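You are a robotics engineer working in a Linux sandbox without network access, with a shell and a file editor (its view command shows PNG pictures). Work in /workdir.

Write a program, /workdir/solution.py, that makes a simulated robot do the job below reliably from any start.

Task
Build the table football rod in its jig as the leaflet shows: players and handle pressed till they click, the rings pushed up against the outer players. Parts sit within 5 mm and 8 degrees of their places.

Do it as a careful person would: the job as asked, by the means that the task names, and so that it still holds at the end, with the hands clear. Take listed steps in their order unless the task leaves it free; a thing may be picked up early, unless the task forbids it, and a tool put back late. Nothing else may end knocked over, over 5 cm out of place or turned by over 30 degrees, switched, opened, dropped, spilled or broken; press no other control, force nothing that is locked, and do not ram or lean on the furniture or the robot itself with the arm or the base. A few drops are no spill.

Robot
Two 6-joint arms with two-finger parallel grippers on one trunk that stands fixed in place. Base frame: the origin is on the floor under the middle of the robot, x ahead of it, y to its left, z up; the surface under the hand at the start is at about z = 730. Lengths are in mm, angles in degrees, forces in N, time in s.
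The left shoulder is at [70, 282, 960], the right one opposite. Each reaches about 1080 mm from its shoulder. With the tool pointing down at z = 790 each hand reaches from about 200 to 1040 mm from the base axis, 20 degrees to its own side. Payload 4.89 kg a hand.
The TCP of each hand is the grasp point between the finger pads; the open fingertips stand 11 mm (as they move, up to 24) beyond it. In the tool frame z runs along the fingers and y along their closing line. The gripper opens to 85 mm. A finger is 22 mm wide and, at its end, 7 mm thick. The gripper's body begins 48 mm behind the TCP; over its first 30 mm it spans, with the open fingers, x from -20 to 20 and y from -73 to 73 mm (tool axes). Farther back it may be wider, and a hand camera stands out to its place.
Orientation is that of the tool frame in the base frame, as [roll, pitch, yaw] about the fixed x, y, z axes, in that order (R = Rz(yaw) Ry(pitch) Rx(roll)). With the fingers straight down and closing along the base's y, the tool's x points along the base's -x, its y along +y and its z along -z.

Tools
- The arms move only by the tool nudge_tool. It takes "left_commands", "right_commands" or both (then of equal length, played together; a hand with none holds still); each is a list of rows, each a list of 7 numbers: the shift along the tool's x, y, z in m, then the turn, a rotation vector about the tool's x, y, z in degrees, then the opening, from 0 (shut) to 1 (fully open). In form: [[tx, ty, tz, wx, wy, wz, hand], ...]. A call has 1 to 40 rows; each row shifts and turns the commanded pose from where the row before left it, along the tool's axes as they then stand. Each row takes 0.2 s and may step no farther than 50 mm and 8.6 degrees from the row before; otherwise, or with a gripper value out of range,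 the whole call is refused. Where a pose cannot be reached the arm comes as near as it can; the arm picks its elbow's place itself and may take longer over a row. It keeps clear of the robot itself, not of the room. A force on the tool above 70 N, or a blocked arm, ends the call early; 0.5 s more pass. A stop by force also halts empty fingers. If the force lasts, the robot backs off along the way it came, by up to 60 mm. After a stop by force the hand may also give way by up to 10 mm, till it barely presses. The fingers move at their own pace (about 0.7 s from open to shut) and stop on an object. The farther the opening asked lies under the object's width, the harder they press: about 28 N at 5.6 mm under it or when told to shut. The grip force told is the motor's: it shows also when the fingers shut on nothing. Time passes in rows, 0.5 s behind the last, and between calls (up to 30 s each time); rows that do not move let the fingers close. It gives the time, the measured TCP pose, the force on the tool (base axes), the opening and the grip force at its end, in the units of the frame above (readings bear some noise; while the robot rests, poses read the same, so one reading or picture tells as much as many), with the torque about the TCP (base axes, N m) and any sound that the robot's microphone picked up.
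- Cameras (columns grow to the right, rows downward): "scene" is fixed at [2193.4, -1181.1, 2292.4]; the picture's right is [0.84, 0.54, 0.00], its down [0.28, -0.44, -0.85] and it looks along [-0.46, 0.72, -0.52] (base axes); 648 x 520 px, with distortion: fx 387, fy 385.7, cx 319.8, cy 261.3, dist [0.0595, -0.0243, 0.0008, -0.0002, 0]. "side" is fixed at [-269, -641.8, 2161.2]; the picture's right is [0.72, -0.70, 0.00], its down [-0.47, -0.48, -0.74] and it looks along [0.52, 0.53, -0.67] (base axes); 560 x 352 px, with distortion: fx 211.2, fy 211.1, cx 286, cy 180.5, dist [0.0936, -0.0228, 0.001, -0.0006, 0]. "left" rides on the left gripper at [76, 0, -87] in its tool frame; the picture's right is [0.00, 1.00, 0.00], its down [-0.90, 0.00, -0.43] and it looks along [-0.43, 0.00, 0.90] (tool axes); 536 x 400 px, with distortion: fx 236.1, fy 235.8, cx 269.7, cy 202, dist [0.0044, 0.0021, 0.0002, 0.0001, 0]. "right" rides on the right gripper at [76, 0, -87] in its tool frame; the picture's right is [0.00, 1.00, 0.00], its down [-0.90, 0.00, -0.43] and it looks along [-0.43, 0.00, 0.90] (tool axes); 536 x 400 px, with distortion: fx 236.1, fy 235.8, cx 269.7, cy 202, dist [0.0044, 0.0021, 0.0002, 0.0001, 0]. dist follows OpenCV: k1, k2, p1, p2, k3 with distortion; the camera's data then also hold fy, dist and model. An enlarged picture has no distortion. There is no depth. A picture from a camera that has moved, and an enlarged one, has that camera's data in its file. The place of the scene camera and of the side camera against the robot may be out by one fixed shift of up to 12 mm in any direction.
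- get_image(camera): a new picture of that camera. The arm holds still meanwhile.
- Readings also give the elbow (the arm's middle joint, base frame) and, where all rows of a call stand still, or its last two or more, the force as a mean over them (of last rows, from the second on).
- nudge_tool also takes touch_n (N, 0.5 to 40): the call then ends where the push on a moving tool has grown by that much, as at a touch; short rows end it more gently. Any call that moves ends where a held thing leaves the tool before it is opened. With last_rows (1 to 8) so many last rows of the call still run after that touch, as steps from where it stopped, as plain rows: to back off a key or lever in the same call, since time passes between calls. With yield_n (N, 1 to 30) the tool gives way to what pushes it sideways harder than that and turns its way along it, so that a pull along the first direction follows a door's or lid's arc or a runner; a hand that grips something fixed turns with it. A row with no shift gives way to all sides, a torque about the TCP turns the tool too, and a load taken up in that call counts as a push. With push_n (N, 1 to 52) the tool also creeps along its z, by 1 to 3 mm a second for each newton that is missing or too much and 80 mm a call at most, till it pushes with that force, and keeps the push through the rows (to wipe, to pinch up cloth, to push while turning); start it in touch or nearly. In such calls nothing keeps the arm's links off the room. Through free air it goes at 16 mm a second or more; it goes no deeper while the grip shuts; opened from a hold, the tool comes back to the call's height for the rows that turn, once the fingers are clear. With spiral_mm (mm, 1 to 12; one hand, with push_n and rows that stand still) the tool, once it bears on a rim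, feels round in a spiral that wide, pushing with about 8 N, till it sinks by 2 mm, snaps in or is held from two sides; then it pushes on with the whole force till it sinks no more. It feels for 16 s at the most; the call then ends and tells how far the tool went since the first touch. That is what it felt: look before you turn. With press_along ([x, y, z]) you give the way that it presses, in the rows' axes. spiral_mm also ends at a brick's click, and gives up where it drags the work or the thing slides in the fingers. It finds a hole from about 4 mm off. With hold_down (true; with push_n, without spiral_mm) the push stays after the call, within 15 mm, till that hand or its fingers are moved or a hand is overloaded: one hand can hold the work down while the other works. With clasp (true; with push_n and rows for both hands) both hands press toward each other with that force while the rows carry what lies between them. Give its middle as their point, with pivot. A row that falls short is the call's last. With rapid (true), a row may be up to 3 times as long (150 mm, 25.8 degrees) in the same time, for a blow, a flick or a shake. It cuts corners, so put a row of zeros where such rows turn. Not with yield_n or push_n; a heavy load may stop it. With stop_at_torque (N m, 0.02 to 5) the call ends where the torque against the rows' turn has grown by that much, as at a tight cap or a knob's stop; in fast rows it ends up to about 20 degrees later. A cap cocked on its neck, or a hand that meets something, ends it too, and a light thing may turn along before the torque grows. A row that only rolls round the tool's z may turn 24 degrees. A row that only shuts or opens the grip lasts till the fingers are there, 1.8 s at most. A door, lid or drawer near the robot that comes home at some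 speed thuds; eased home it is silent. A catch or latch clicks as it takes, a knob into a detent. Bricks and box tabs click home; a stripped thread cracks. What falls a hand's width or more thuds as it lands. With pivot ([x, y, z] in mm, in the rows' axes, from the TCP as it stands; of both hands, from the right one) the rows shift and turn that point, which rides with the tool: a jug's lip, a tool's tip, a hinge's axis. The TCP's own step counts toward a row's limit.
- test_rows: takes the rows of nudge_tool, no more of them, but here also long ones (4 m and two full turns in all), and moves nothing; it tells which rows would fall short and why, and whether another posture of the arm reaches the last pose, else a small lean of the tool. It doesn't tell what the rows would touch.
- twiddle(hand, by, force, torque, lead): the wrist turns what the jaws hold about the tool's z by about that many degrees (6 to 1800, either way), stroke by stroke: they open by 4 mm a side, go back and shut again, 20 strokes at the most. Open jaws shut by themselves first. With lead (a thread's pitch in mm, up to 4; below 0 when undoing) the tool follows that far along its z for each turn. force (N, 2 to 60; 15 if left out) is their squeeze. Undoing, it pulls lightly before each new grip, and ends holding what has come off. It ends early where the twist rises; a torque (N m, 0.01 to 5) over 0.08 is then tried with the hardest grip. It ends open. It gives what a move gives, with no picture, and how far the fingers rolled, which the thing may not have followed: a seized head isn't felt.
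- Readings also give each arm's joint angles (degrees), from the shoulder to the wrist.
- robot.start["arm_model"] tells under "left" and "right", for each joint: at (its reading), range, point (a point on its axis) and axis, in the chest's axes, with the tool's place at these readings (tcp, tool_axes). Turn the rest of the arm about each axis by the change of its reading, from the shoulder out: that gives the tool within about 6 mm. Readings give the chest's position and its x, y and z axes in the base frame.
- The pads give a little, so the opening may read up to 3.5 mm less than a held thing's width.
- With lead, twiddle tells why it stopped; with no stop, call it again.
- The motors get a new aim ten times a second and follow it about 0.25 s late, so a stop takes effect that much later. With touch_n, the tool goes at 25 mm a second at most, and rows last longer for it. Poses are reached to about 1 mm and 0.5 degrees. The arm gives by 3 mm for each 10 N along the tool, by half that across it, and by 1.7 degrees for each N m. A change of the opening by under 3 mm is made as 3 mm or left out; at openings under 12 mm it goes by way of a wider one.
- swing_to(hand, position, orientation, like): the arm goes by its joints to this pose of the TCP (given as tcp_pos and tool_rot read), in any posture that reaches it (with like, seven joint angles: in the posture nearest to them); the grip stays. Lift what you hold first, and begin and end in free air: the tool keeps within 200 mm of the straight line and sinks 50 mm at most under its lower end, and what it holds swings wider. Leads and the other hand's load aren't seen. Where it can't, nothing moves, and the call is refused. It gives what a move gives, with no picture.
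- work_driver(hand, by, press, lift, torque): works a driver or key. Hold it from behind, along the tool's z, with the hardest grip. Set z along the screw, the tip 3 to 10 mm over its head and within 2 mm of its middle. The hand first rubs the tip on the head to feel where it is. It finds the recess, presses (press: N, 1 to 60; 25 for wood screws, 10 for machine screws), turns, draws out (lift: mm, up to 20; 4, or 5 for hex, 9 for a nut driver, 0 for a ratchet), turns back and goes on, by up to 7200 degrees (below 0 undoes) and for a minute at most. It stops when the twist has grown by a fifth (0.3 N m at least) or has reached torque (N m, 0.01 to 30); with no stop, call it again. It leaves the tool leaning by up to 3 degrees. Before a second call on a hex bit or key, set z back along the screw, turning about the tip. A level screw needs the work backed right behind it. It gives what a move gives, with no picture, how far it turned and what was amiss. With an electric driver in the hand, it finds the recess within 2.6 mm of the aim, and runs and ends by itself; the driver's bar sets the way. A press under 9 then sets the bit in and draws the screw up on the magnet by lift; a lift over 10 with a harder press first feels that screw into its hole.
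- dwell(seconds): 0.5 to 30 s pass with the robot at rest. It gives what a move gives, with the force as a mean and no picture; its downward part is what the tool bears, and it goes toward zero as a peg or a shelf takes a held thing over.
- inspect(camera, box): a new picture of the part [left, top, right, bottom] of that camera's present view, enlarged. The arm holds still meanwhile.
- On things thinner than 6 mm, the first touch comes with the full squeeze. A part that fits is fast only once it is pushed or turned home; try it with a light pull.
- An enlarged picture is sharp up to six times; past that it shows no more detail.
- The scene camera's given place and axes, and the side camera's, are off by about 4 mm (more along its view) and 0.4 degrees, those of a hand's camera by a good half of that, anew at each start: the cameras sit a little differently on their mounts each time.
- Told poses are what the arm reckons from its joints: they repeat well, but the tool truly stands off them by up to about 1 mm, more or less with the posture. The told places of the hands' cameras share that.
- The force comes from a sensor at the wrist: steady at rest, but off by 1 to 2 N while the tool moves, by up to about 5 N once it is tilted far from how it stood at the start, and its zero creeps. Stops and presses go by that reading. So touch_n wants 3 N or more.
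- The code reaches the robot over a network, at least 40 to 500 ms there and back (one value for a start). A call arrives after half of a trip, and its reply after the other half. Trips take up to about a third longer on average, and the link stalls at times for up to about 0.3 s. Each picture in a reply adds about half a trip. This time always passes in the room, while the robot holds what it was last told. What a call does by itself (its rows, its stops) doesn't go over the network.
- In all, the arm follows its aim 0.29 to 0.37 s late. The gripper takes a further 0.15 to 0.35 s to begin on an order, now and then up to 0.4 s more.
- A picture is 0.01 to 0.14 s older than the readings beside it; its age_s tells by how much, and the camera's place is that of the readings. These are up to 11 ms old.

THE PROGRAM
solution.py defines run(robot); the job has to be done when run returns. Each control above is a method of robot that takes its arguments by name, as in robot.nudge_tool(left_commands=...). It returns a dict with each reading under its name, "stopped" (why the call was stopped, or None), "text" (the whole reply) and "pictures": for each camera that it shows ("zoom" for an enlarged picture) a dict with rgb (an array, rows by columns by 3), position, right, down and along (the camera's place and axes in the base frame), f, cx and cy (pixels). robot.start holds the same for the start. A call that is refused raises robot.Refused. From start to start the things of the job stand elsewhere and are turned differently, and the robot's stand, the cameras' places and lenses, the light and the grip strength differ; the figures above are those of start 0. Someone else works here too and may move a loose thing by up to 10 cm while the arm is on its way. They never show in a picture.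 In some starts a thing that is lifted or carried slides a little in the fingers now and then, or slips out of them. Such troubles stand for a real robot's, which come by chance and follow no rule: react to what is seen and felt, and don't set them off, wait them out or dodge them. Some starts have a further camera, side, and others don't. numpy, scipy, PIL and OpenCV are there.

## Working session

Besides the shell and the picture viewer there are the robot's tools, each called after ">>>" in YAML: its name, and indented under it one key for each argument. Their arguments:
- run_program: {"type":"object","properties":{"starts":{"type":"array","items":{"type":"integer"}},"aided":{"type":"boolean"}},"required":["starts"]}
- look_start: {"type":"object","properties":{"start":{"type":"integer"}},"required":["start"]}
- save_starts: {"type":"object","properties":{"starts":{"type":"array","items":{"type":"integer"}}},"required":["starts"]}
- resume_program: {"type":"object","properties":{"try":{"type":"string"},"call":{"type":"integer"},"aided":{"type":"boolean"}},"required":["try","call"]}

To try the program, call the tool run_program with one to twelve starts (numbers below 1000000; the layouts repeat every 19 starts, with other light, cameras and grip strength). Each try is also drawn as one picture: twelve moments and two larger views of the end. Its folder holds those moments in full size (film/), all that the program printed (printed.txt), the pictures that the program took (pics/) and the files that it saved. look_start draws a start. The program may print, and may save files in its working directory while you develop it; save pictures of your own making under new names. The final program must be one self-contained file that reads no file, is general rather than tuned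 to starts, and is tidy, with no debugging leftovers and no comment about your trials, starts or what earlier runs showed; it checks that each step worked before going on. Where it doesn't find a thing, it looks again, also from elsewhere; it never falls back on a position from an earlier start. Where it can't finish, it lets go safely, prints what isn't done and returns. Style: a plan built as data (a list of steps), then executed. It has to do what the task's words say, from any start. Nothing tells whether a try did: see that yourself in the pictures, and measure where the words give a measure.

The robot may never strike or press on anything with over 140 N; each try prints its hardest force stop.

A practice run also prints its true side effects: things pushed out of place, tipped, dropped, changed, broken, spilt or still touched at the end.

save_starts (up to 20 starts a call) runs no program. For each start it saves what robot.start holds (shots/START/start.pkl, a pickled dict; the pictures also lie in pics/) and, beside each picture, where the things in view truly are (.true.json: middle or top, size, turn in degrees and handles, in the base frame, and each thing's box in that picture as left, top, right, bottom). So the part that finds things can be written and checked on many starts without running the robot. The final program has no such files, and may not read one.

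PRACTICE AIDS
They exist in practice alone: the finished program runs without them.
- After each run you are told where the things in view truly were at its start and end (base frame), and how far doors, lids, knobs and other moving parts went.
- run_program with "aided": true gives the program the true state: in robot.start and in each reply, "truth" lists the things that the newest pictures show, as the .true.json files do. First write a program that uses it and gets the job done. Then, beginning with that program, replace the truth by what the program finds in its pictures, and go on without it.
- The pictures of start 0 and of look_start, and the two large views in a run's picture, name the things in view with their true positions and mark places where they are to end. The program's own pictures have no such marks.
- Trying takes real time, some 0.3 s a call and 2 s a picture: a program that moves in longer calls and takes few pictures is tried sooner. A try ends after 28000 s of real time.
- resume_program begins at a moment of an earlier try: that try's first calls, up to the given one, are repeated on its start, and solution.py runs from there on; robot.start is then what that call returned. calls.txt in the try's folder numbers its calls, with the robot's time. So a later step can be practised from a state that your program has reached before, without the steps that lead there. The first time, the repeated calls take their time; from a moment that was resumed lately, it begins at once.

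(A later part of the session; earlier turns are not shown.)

>>> run_program:
  starts: [900,901,902,903,904,905,906,907,908,909]

```text
start 900: the program ran to its end; ended at 674 s after 412 calls; force stops 0; side effects: none; picture: runs/072_start900/film.png
truly, at the start (base frame, mm): player back shell middle [435.0, 389.0, 739.0], turned -49.0 degrees; player back shell middle [328.0, -178.0, 739.0], turned -159.0 degrees; player back shell middle [392.0, -468.0, 739.0], turned 38.0 degrees; football rod middle [631.0, -30.0, 758.0], turned 0.0 degrees; spacer middle [572.0, 124.0, 749.0], turned 0.0 degrees; buffer middle [572.0, -24.0, 751.0], turned 91.0 degrees; spacer middle [572.0, 199.0, 749.0], turned 0.0 degrees; buffer middle [572.0, -89.0, 751.0], turned -90.0 degrees; bearing middle [572.0, 55.0, 753.0], turned 180.0 degrees; player front shell middle [560.0, 398.0, 737.0], turned 31.0 degrees; player front shell middle [342.0, 113.0, 737.0], turned 2.0 degrees; player front shell middle [435.0, -306.0, 737.0], turned 103.0 degrees; rod handle middle [572.0, -205.0, 750.0], turned -2.0 degrees; leaflet middle [804.0, 67.0, 863.0], turned -80.0 degrees
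truly, at the end (base frame, mm): player back shell middle [456.0, 199.0, 770.0], turned -90.0 degrees; player back shell middle [457.0, -180.0, 770.0], turned -90.0 degrees; football rod middle [475.0, -24.0, 775.0], turned -180.0 degrees; spacer middle [476.0, -204.0, 774.0], turned 0.0 degrees; buffer middle [475.0, 242.0, 774.0], turned 0.0 degrees; spacer middle [475.0, 222.0, 774.0], turned 0.0 degrees; buffer middle [476.0, -224.0, 774.0], turned 0.0 degrees; bearing middle [476.0, -248.0, 774.0], turned 0.0 degrees; player front shell middle [456.0, 199.0, 782.0], turned -90.0 degrees; player front shell middle [457.0, 11.0, 782.0], turned -90.0 degrees; player front shell middle [457.0, -180.0, 782.0], turned -90.0 degrees; rod handle middle [476.0, -324.0, 774.0], turned 0.0 degrees; wash nozzle middle [430.0, -840.0, 746.0], turned -90.0 degrees; wash nozzle middle [370.0, -840.0, 746.0], turned -90.0 degrees; wash nozzle middle [490.0, -840.0, 746.0], turned -90.0 degrees; wash nozzle middle [550.0, -840.0, 746.0], turned -90.0 degrees
The rod is built.

start 901: the program ran to its end; ended at 874 s after 538 calls; force stops 0; side effects: rod bearing r on the floor; picture: runs/072_start901/film.png
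truly, at the start (base frame, mm): player back shell middle [483.0, 183.0, 739.0], turned -98.0 degrees; player back shell middle [397.0, -210.0, 739.0], turned 136.0 degrees; player back shell middle [537.0, -585.0, 739.0], turned -70.0 degrees; football rod middle [731.0, -130.0, 758.0], turned 0.0 degrees; spacer middle [671.0, 24.0, 749.0], turned 0.0 degrees; buffer middle [672.0, -124.0, 751.0], turned 91.0 degrees; spacer middle [672.0, 99.0, 749.0], turned 0.0 degrees; buffer middle [672.0, -189.0, 751.0], turned -90.0 degrees; bearing middle [672.0, -45.0, 753.0], turned 180.0 degrees; player front shell middle [572.0, 289.0, 737.0], turned 39.0 degrees; player front shell middle [426.0, 62.0, 737.0], turned -1.0 degrees; player front shell middle [495.0, -439.0, 737.0], turned 130.0 degrees; rod handle middle [672.0, -305.0, 750.0], turned -2.0 degrees; leaflet middle [909.0, -130.0, 863.0], turned -82.0 degrees
truly, at the end (base frame, mm): player back shell middle [555.0, 100.0, 770.0], turned -90.0 degrees; player back shell middle [556.0, -89.0, 770.0], turned -90.0 degrees; player back shell middle [555.0, -280.0, 770.0], turned -90.0 degrees; football rod middle [575.0, -123.0, 775.0], turned 180.0 degrees; spacer middle [575.0, -303.0, 774.0], turned 180.0 degrees; buffer middle [575.0, 145.0, 774.0], turned 180.0 degrees; spacer middle [575.0, 125.0, 774.0], turned 0.0 degrees; buffer middle [575.0, -324.0, 774.0], turned 180.0 degrees; bearing middle [954.0, -1287.0, 10.0], turned 24.0 degrees; player front shell middle [555.0, 100.0, 782.0], turned -89.0 degrees; player front shell middle [556.0, -89.0, 782.0], turned -90.0 degrees; player front shell middle [555.0, -280.0, 782.0], turned -90.0 degrees; rod handle middle [672.0, -305.0, 750.0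], turned -2.0 degrees
Trouble in 'thread the bearing': the bearing slipped out of the fingers
Trouble in 'thread the bearing': no bearing is to be had
Trouble in 'thread the bearing': no bearing is to be had
Trouble in 'thread the bearing': no bearing is to be had
Trouble in 'thread the bearing': no bearing is to be had
Trouble in 'thread the bearing': no bearing is to be had
Trouble in 'thread the bearing': no bearing is to be had
Not done: thread the bearing; put the handle on; press the left player if it has popped open; press the middle player if it has popped open; press the right player if it has popped open; press the handle home; push the right rings up; push the left rings up; make sure that the players and the handle hold

start 902: the program ran to its end; ended at 673 s after 400 calls; force stops 0; side effects: none; picture: runs/072_start902/film.png
truly, at the start (base frame, mm): player back shell middle [500.0, 288.0, 739.0], turned 82.0 degrees; player back shell middle [331.0, -233.0, 739.0], turned 35.0 degrees; player back shell middle [356.0, -410.0, 739.0], turned 11.0 degrees; football rod middle [631.0, -30.0, 758.0], turned 0.0 degrees; spacer middle [572.0, 124.0, 749.0], turned 0.0 degrees; buffer middle [572.0, -24.0, 751.0], turned 91.0 degrees; spacer middle [572.0, 199.0, 749.0], turned 0.0 degrees; buffer middle [572.0, -89.0, 751.0], turned -90.0 degrees; bearing middle [572.0, 55.0, 753.0], turned 180.0 degrees; player front shell middle [408.0, 400.0, 737.0], turned 55.0 degrees; player front shell middle [329.0, 200.0, 737.0], turned 157.0 degrees; player front shell middle [473.0, -349.0, 737.0], turned 67.0 degrees; rod handle middle [572.0, -205.0, 750.0], turned -2.0 degrees; leaflet middle [808.0, -73.0, 863.0], turned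 -92.0 degrees
truly, at the end (base frame, mm): player back shell middle [456.0, 199.0, 770.0], turned -90.0 degrees; player back shell middle [456.0, 11.0, 770.0], turned -90.0 degrees; player back shell middle [455.0, -180.0, 770.0], turned -90.0 degrees; football rod middle [474.0, -24.0, 775.0], turned 180.0 degrees; spacer middle [474.0, -203.0, 774.0], turned 0.0 degrees; buffer middle [475.0, 242.0, 774.0], turned 0.0 degrees; spacer middle [475.0, 222.0, 774.0], turned 0.0 degrees; buffer middle [474.0, -223.0, 774.0], turned 180.0 degrees; bearing middle [474.0, -247.0, 774.0], turned 180.0 degrees; player front shell middle [456.0, 199.0, 782.0], turned -90.0 degrees; player front shell middle [456.0, 11.0, 782.0], turned -90.0 degrees; player front shell middle [455.0, -180.0, 782.0], turned -90.0 degrees; rod handle middle [474.0, -324.0, 774.0], turned 1.0 degrees; wash nozzle middle [370.0, -840.0, 746.0], turned -90.0 degrees; wash nozzle middle [430.0, -840.0, 746.0], turned -90.0 degrees; wash nozzle middle [490.0, -840.0, 746.0], turned -90.0 degrees
The rod is built.

start 903: the program ran to its end; ended at 670 s after 386 calls; force stops 0; side effects: none; picture: runs/072_start903/film.png
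truly, at the start (base frame, mm): player back shell middle [697.0, 238.0, 739.0], turned 169.0 degrees; player back shell middle [611.0, -439.0, 739.0], turned -32.0 degrees; player back shell middle [482.0, -343.0, 739.0], turned 155.0 degrees; football rod middle [781.0, -130.0, 758.0], turned 0.0 degrees; spacer middle [721.0, 24.0, 749.0], turned 0.0 degrees; buffer middle [722.0, -124.0, 751.0], turned 91.0 degrees; spacer middle [722.0, 99.0, 749.0], turned 0.0 degrees; buffer middle [722.0, -189.0, 751.0], turned -90.0 degrees; bearing middle [722.0, -45.0, 753.0], turned 180.0 degrees; player front shell middle [527.0, 222.0, 737.0], turned 119.0 degrees; player front shell middle [484.0, -101.0, 737.0], turned -12.0 degrees; player front shell middle [560.0, -639.0, 737.0], turned 80.0 degrees; rod handle middle [722.0, -305.0, 750.0], turned -2.0 degrees; leaflet middle [959.0, -43.0, 863.0], turned -90.0 degrees
truly, at the end (base frame, mm): player back shell middle [605.0, 100.0, 770.0], turned -90.0 degrees; player back shell middle [606.0, -280.0, 770.0], turned -90.0 degrees; player back shell middle [606.0, -89.0, 770.0], turned -90.0 degrees; football rod middle [625.0, -123.0, 775.0], turned -180.0 degrees; spacer middle [626.0, -303.0, 774.0], turned 180.0 degrees; buffer middle [624.0, 143.0, 774.0], turned -1.0 degrees; spacer middle [624.0, 123.0, 774.0], turned 0.0 degrees; buffer middle [626.0, -323.0, 774.0], turned -180.0 degrees; bearing middle [626.0, -347.0, 774.0], turned -180.0 degrees; player front shell middle [605.0, 100.0, 782.0], turned -90.0 degrees; player front shell middle [606.0, -90.0, 782.0], turned -90.0 degrees; player front shell middle [606.0, -280.0, 782.0], turned -90.0 degrees; rod handle middle [626.0, -423.0,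 774.0], turned 0.0 degrees
The rod is built.

start 904: the program ran to its end; ended at 736 s after 394 calls; force stops 0; side effects: none; picture: runs/072_start904/film.png
truly, at the start (base frame, mm): player back shell middle [457.0, 410.0, 739.0], turned -100.0 degrees; player back shell middle [366.0, -103.0, 739.0], turned -17.0 degrees; player back shell middle [456.0, -476.0, 739.0], turned 46.0 degrees; football rod middle [681.0, -30.0, 758.0], turned 0.0 degrees; spacer middle [622.0, 124.0, 749.0], turned 0.0 degrees; buffer middle [622.0, -24.0, 751.0], turned 91.0 degrees; spacer middle [622.0, 199.0, 749.0], turned 0.0 degrees; buffer middle [622.0, -89.0, 751.0], turned -90.0 degrees; bearing middle [622.0, 55.0, 753.0], turned 180.0 degrees; player front shell middle [368.0, 227.0, 737.0], turned -161.0 degrees; player front shell middle [356.0, 52.0, 737.0], turned -8.0 degrees; player front shell middle [453.0, -323.0, 737.0], turned -121.0 degrees; rod handle middle [622.0, -205.0, 750.0], turned -2.0 degrees; leaflet middle [826.0, -106.0, 863.0], turned -93.0 degrees
truly, at the end (base frame, mm): player back shell middle [505.0, 199.0, 770.0], turned -90.0 degrees; player back shell middle [506.0, 11.0, 770.0], turned -90.0 degrees; player back shell middle [507.0, -180.0, 770.0], turned -90.0 degrees; football rod middle [525.0, -23.0, 775.0], turned -180.0 degrees; spacer middle [526.0, -203.0, 774.0], turned -180.0 degrees; buffer middle [524.0, 242.0, 774.0], turned -2.0 degrees; spacer middle [524.0, 222.0, 774.0], turned -1.0 degrees; buffer middle [526.0, -223.0, 774.0], turned -180.0 degrees; bearing middle [526.0, -247.0, 774.0], turned -180.0 degrees; player front shell middle [505.0, 199.0, 782.0], turned -90.0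 degrees; player front shell middle [506.0, 11.0, 782.0], turned -90.0 degrees; player front shell middle [507.0, -180.0, 782.0], turned -90.0 degrees; rod handle middle [527.0, -323.0, 774.0], turned 0.0 degrees; wash nozzle middle [420.0, -840.0, 746.0], turned -90.0 degrees; wash nozzle middle [480.0, -840.0, 746.0], turned -90.0 degrees; wash nozzle middle [540.0, -840.0, 746.0], turned -90.0 degrees
The rod is built.

start 905: the program ran to its end; ended at 737 s after 415 calls; force stops 0; side effects: none; picture: runs/072_start905/film.png
truly, at the start (base frame, mm): player back shell middle [468.0, 264.0, 739.0], turned -123.0 degrees; player back shell middle [434.0, -75.0, 739.0], turned -169.0 degrees; player back shell middle [538.0, -362.0, 739.0], turned 45.0 degrees; football rod middle [731.0, -80.0, 758.0], turned 0.0 degrees; spacer middle [672.0, 74.0, 749.0], turned 0.0 degrees; buffer middle [672.0, -74.0, 751.0], turned 91.0 degrees; spacer middle [672.0, 149.0, 749.0], turned 0.0 degrees; buffer middle [672.0, -139.0, 751.0], turned -90.0 degrees; bearing middle [672.0, 5.0, 753.0], turned 180.0 degrees; player front shell middle [660.0, 278.0, 737.0], turned 84.0 degrees; player front shell middle [422.0, 67.0, 737.0], turned -125.0 degrees; player front shell middle [514.0, -508.0, 737.0], turned -110.0 degrees; rod handle middle [672.0, -255.0, 750.0], turned -2.0 degrees; leaflet middle [896.0, -113.0, 863.0], turned -84.0 degrees
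truly, at the end (base frame, mm): player back shell middle [556.0, 149.0, 770.0], turned -90.0 degrees; player back shell middle [556.0, -40.0, 770.0], turned -90.0 degrees; player back shell middle [557.0, -229.0, 770.0], turned -90.0 degrees; football rod middle [575.0, -73.0, 775.0], turned -180.0 degrees; spacer middle [576.0, -253.0, 774.0], turned 0.0 degrees; buffer middle [574.0, 192.0, 774.0], turned 179.0 degrees; spacer middle [574.0, 172.0, 774.0], turned 1.0 degrees; buffer middle [576.0, -273.0, 774.0], turned -180.0 degrees; bearing middle [576.0, -297.0, 774.0], turned -180.0 degrees; player front shell middle [556.0, 149.0, 782.0], turned -90.0 degrees; player front shell middle [556.0, -40.0, 782.0], turned -90.0 degrees; player front shell middle [557.0, -229.0, 782.0], turned -90.0 degrees; rod handle middle [576.0, -373.0, 774.0], turned 1.0 degrees; wash nozzle middle [470.0, -890.0, 746.0], turned -90.0 degrees
Trouble in 'lay the middle front shell': the front shell slipped out of the fingers
The rod is built.

start 906: the program ran to its end; ended at 673 s after 412 calls; force stops 0; side effects: none; picture: runs/072_start906/film.png
truly, at the start (base frame, mm): player back shell middle [380.0, 190.0, 739.0], turned -150.0 degrees; player back shell middle [384.0, -168.0, 739.0], turned 9.0 degrees; player back shell middle [562.0, -483.0, 739.0], turned 4.0 degrees; football rod middle [681.0, -80.0, 758.0], turned 0.0 degrees; spacer middle [622.0, 74.0, 749.0], turned 0.0 degrees; buffer middle [622.0, -74.0, 751.0], turned 91.0 degrees; spacer middle [622.0, 149.0, 749.0], turned 0.0 degrees; buffer middle [622.0, -139.0, 751.0], turned -90.0 degrees; bearing middle [622.0, 5.0, 753.0], turned 180.0 degrees; player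 front shell middle [543.0, 311.0, 737.0], turned 44.0 degrees; player front shell middle [379.0, 7.0, 737.0], turned 23.0 degrees; player front shell middle [479.0, -355.0, 737.0], turned 63.0 degrees; rod handle middle [622.0, -255.0, 750.0], turned -2.0 degrees; leaflet middle [857.0, -44.0, 863.0], turned -82.0 degrees
truly, at the end (base frame, mm): player back shell middle [506.0, 149.0, 770.0], turned -90.0 degrees; player back shell middle [506.0, -39.0, 770.0], turned -90.0 degrees; player back shell middle [507.0, -230.0, 770.0], turned -90.0 degrees; football rod middle [525.0, -73.0, 775.0], turned -180.0 degrees; spacer middle [526.0, -253.0, 774.0], turned 0.0 degrees; buffer middle [525.0, 192.0, 774.0], turned 180.0 degrees; spacer middle [525.0, 172.0, 774.0], turned 166.0 degrees; buffer middle [526.0, -273.0, 774.0], turned 0.0 degrees; bearing middle [526.0, -297.0, 774.0], turned -180.0 degrees; player front shell middle [506.0, 149.0, 782.0], turned -90.0 degrees; player front shell middle [506.0, -39.0, 782.0], turned -90.0 degrees; player front shell middle [507.0, -230.0, 782.0], turned -90.0 degrees; rod handle middle [526.0, -373.0, 774.0], turned 3.0 degrees; wash nozzle middle [420.0, -890.0, 746.0], turned -90.0 degrees; wash nozzle middle [480.0, -890.0, 746.0], turned -90.0 degrees
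The rod is built.

start 907: the program ran to its end; ended at 874 s after 476 calls; force stops 0; side effects: none; picture: runs/072_start907/film.png
truly, at the start (base frame, mm): player back shell middle [362.0, 248.0, 739.0], turned -167.0 degrees; player back shell middle [369.0, -277.0, 739.0], turned -15.0 degrees; player back shell middle [559.0, -460.0, 739.0], turned -154.0 degrees; football rod middle [681.0, -80.0, 758.0], turned 0.0 degrees; spacer middle [622.0, 74.0, 749.0], turned 0.0 degrees; buffer middle [622.0, -74.0, 751.0], turned 91.0 degrees; spacer middle [622.0, 149.0, 749.0], turned 0.0 degrees; buffer middle [622.0, -139.0, 751.0], turned -90.0 degrees; bearing middle [622.0, 5.0, 753.0], turned 180.0 degrees; player front shell middle [565.0, 279.0, 737.0], turned 115.0 degrees; player front shell middle [388.0, -41.0, 737.0], turned 7.0 degrees; player front shell middle [399.0, -434.0, 737.0], turned -24.0 degrees; rod handle middle [622.0, -255.0, 750.0], turned -2.0 degrees; leaflet middle [838.0, 29.0, 863.0], turned -82.0 degrees
truly, at the end (base frame, mm): player back shell middle [506.0, 149.0, 770.0], turned -90.0 degrees; player back shell middle [506.0, -39.0, 770.0], turned -90.0 degrees; player back shell middle [506.0, -230.0, 770.0], turned -90.0 degrees; football rod middle [525.0, -73.0, 775.0], turned -180.0 degrees; spacer middle [526.0, -253.0, 774.0], turned 0.0 degrees; buffer middle [525.0, 193.0, 774.0], turned 0.0 degrees; spacer middle [525.0, 173.0, 774.0], turned 0.0 degrees; buffer middle [526.0, -273.0, 774.0], turned 0.0 degrees; bearing middle [525.0, -297.0, 774.0], turned 180.0 degrees; player front shell middle [506.0, 149.0, 782.0], turned -90.0 degrees; player front shell middle [506.0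, -40.0, 782.0], turned -90.0 degrees; player front shell middle [506.0, -230.0, 782.0], turned -90.0 degrees; rod handle middle [525.0, -373.0, 774.0], turned 180.0 degrees; wash nozzle middle [420.0, -890.0, 746.0], turned -90.0 degrees; wash nozzle middle [480.0, -890.0, 746.0], turned -90.0 degrees
Trouble in 'thread the right buffer': the buffer does not go onto the rod
The rod is built.

start 908: the program ran to its end; ended at 573 s after 385 calls; force stops 0; side effects: none; picture: runs/072_start908/film.png
truly, at the start (base frame, mm): player back shell middle [358.0, 329.0, 739.0], turned -154.0 degrees; player back shell middle [335.0, -250.0, 739.0], turned 9.0 degrees; player back shell middle [350.0, -395.0, 739.0], turned -93.0 degrees; football rod middle [631.0, -130.0, 758.0], turned 0.0 degrees; spacer middle [571.0, 24.0, 749.0], turned 0.0 degrees; buffer middle [572.0, -124.0, 751.0], turned 91.0 degrees; spacer middle [572.0, 99.0, 749.0], turned 0.0 degrees; buffer middle [572.0, -189.0, 751.0], turned -90.0 degrees; bearing middle [572.0, -45.0, 753.0], turned 180.0 degrees; player front shell middle [321.0, -40.0, 737.0], turned -46.0 degrees; player front shell middle [370.0, 177.0, 737.0], turned 81.0 degrees; player front shell middle [532.0, -451.0, 737.0], turned -89.0 degrees; rod handle middle [572.0, -305.0, 750.0], turned -2.0 degrees; leaflet middle [799.0, -142.0, 863.0], turned -87.0 degrees
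truly, at the end (base frame, mm): player back shell middle [457.0, 100.0, 770.0], turned -90.0 degrees; player back shell middle [457.0, -89.0, 770.0], turned -90.0 degrees; player back shell middle [456.0, -280.0, 770.0], turned -90.0 degrees; football rod middle [475.0, -123.0, 775.0], turned 180.0 degrees; spacer middle [475.0, -303.0, 774.0], turned 0.0 degrees; buffer middle [476.0, 143.0, 774.0], turned 0.0 degrees; spacer middle [476.0, 123.0, 774.0], turned 0.0 degrees; buffer middle [475.0, -323.0, 774.0], turned 0.0 degrees; bearing middle [475.0, -347.0, 774.0], turned 0.0 degrees; player front shell middle [457.0, -89.0, 782.0], turned -90.0 degrees; player front shell middle [457.0, 99.0, 782.0], turned -90.0 degrees; player front shell middle [456.0, -280.0, 782.0], turned -90.0 degrees; rod handle middle [475.0, -423.0, 774.0], turned 0.0 degrees
The rod is built.

start 909: the program ran to its end; ended at 675 s after 438 calls; force stops 0; side effects: none; picture: runs/072_start909/film.png
truly, at the start (base frame, mm): player back shell middle [439.0, 405.0, 739.0], turned -140.0 degrees; player back shell middle [383.0, -166.0, 739.0], turned 33.0 degrees; player back shell middle [420.0, -322.0, 739.0], turned 63.0 degrees; football rod middle [681.0, -30.0, 758.0], turned 0.0 degrees; spacer middle [622.0, 124.0, 749.0], turned 0.0 degrees; buffer middle [622.0, -24.0, 751.0], turned 91.0 degrees; spacer middle [622.0, 199.0, 749.0], turned 0.0 degrees; buffer middle [622.0, -89.0, 751.0], turned -90.0 degrees; bearing middle [622.0, 55.0, 753.0], turned 180.0 degrees; player front shell middle [441.0, 298.0, 737.0], turned 91.0 degrees; player front shell middle [483.0, -515.0, 737.0], turned -37.0 degrees; rod handle middle [622.0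, -205.0, 750.0], turned -2.0 degrees; leaflet middle [814.0, -95.0, 863.0], turned -92.0 degrees
truly, at the end (base frame, mm): player back shell middle [506.0, 199.0, 770.0], turned -90.0 degrees; player back shell middle [507.0, 11.0, 770.0], turned -90.0 degrees; player back shell middle [507.0, -180.0, 770.0], turned -90.0 degrees; football rod middle [525.0, -23.0, 775.0], turned -180.0 degrees; spacer middle [526.0, -204.0, 774.0], turned 0.0 degrees; buffer middle [525.0, 242.0, 774.0], turned 180.0 degrees; spacer middle [525.0, 222.0, 774.0], turned 179.0 degrees; buffer middle [526.0, -224.0, 774.0], turned 55.0 degrees; bearing middle [526.0, -248.0, 774.0], turned 180.0 degrees; player front shell middle [506.0, 199.0, 782.0], turned -90.0 degrees; player front shell middle [507.0, 11.0, 782.0], turned -90.0 degrees; player front shell middle [507.0, -180.0, 782.0], turned -90.0 degrees; rod handle middle [526.0, -323.0, 774.0], turned 1.0 degrees; wash nozzle middle [420.0, -840.0, 746.0], turned -90.0 degrees; wash nozzle middle [480.0, -840.0, 746.0], turned -90.0 degrees; wash nozzle middle [540.0, -840.0, 746.0], turned -90.0 degrees
Trouble in 'thread the left buffer': the buffer slipped out of the fingers
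The rod is built.
```

View /workdir/runs/072_start901/film.png

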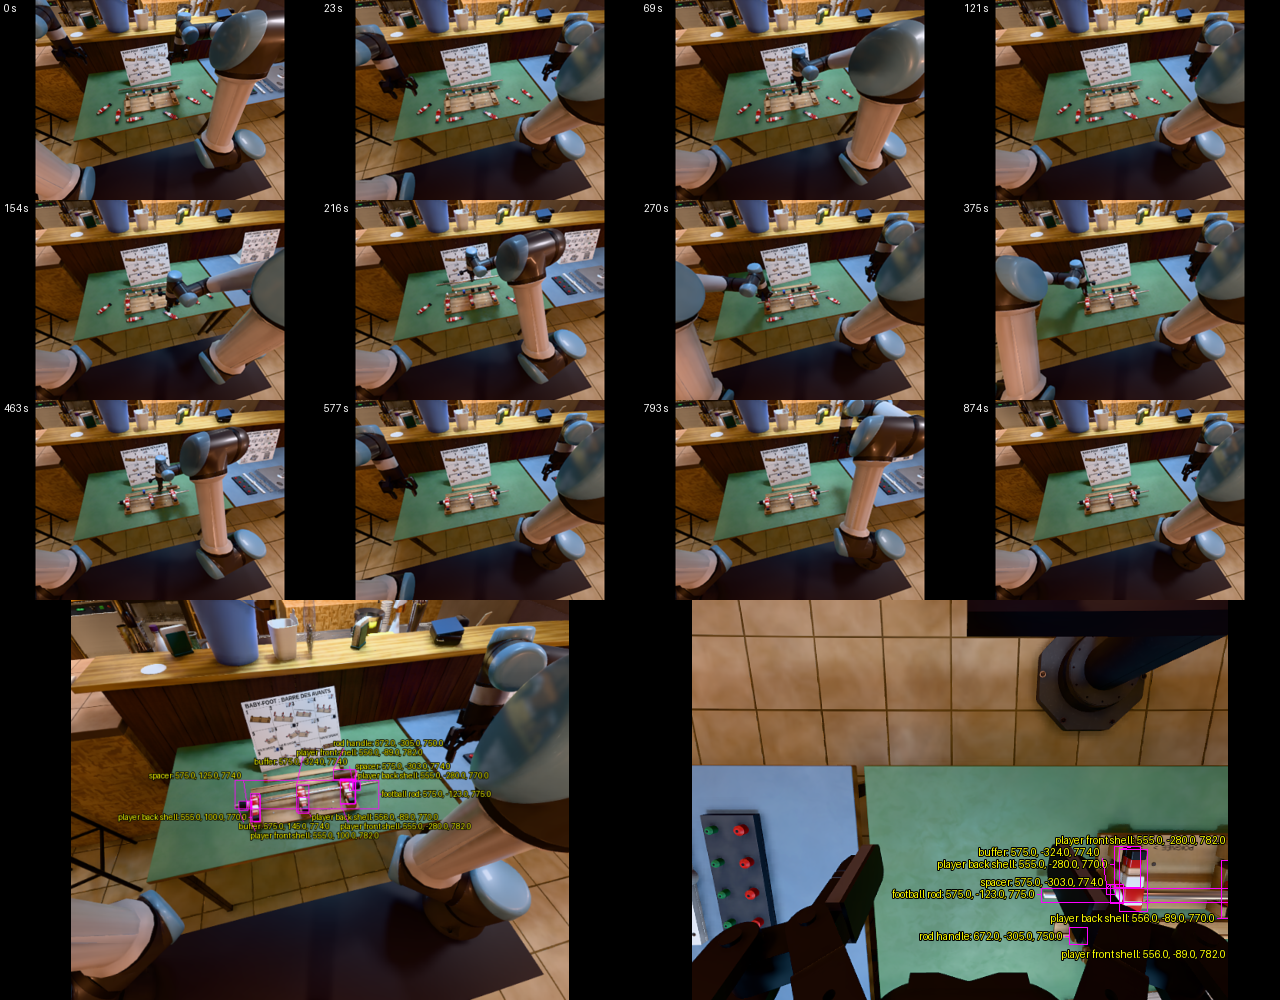

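View /workdir/runs/072_start900/film.png

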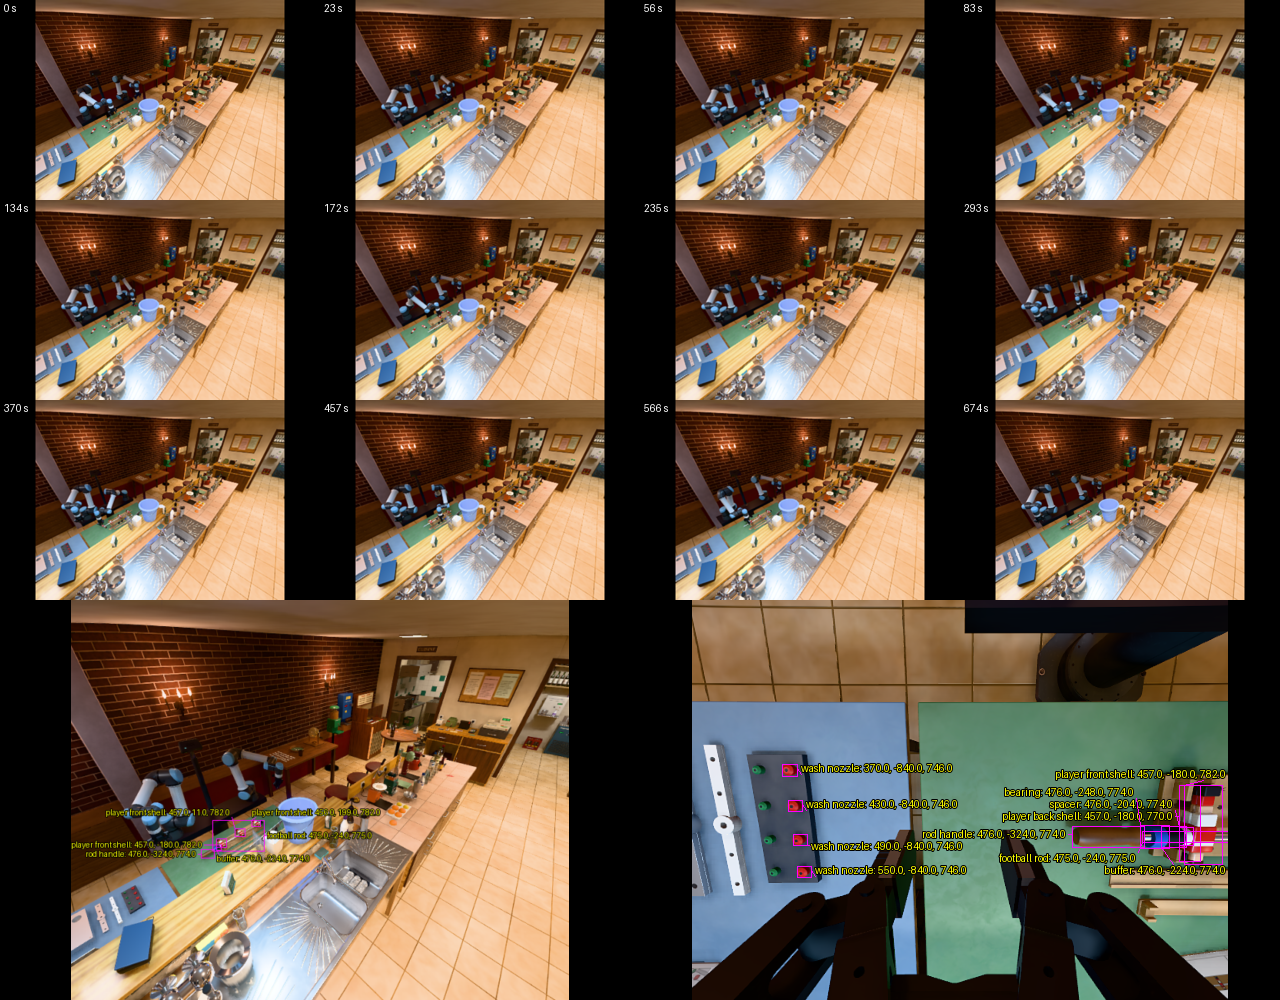

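```bash
cd /workdir; grep -nE "open\(|pickle|imwrite|\.save\(|truth" solution.py | head; tail -n 5 runs/072_start901/calls.txt | cut -c1-200
```

```text
534 865.4 s nudge_tool
535 865.5 s get_image
536 870.3 s nudge_tool
537 871.2 s nudge_tool
538 873.9 s nudge_tool
```

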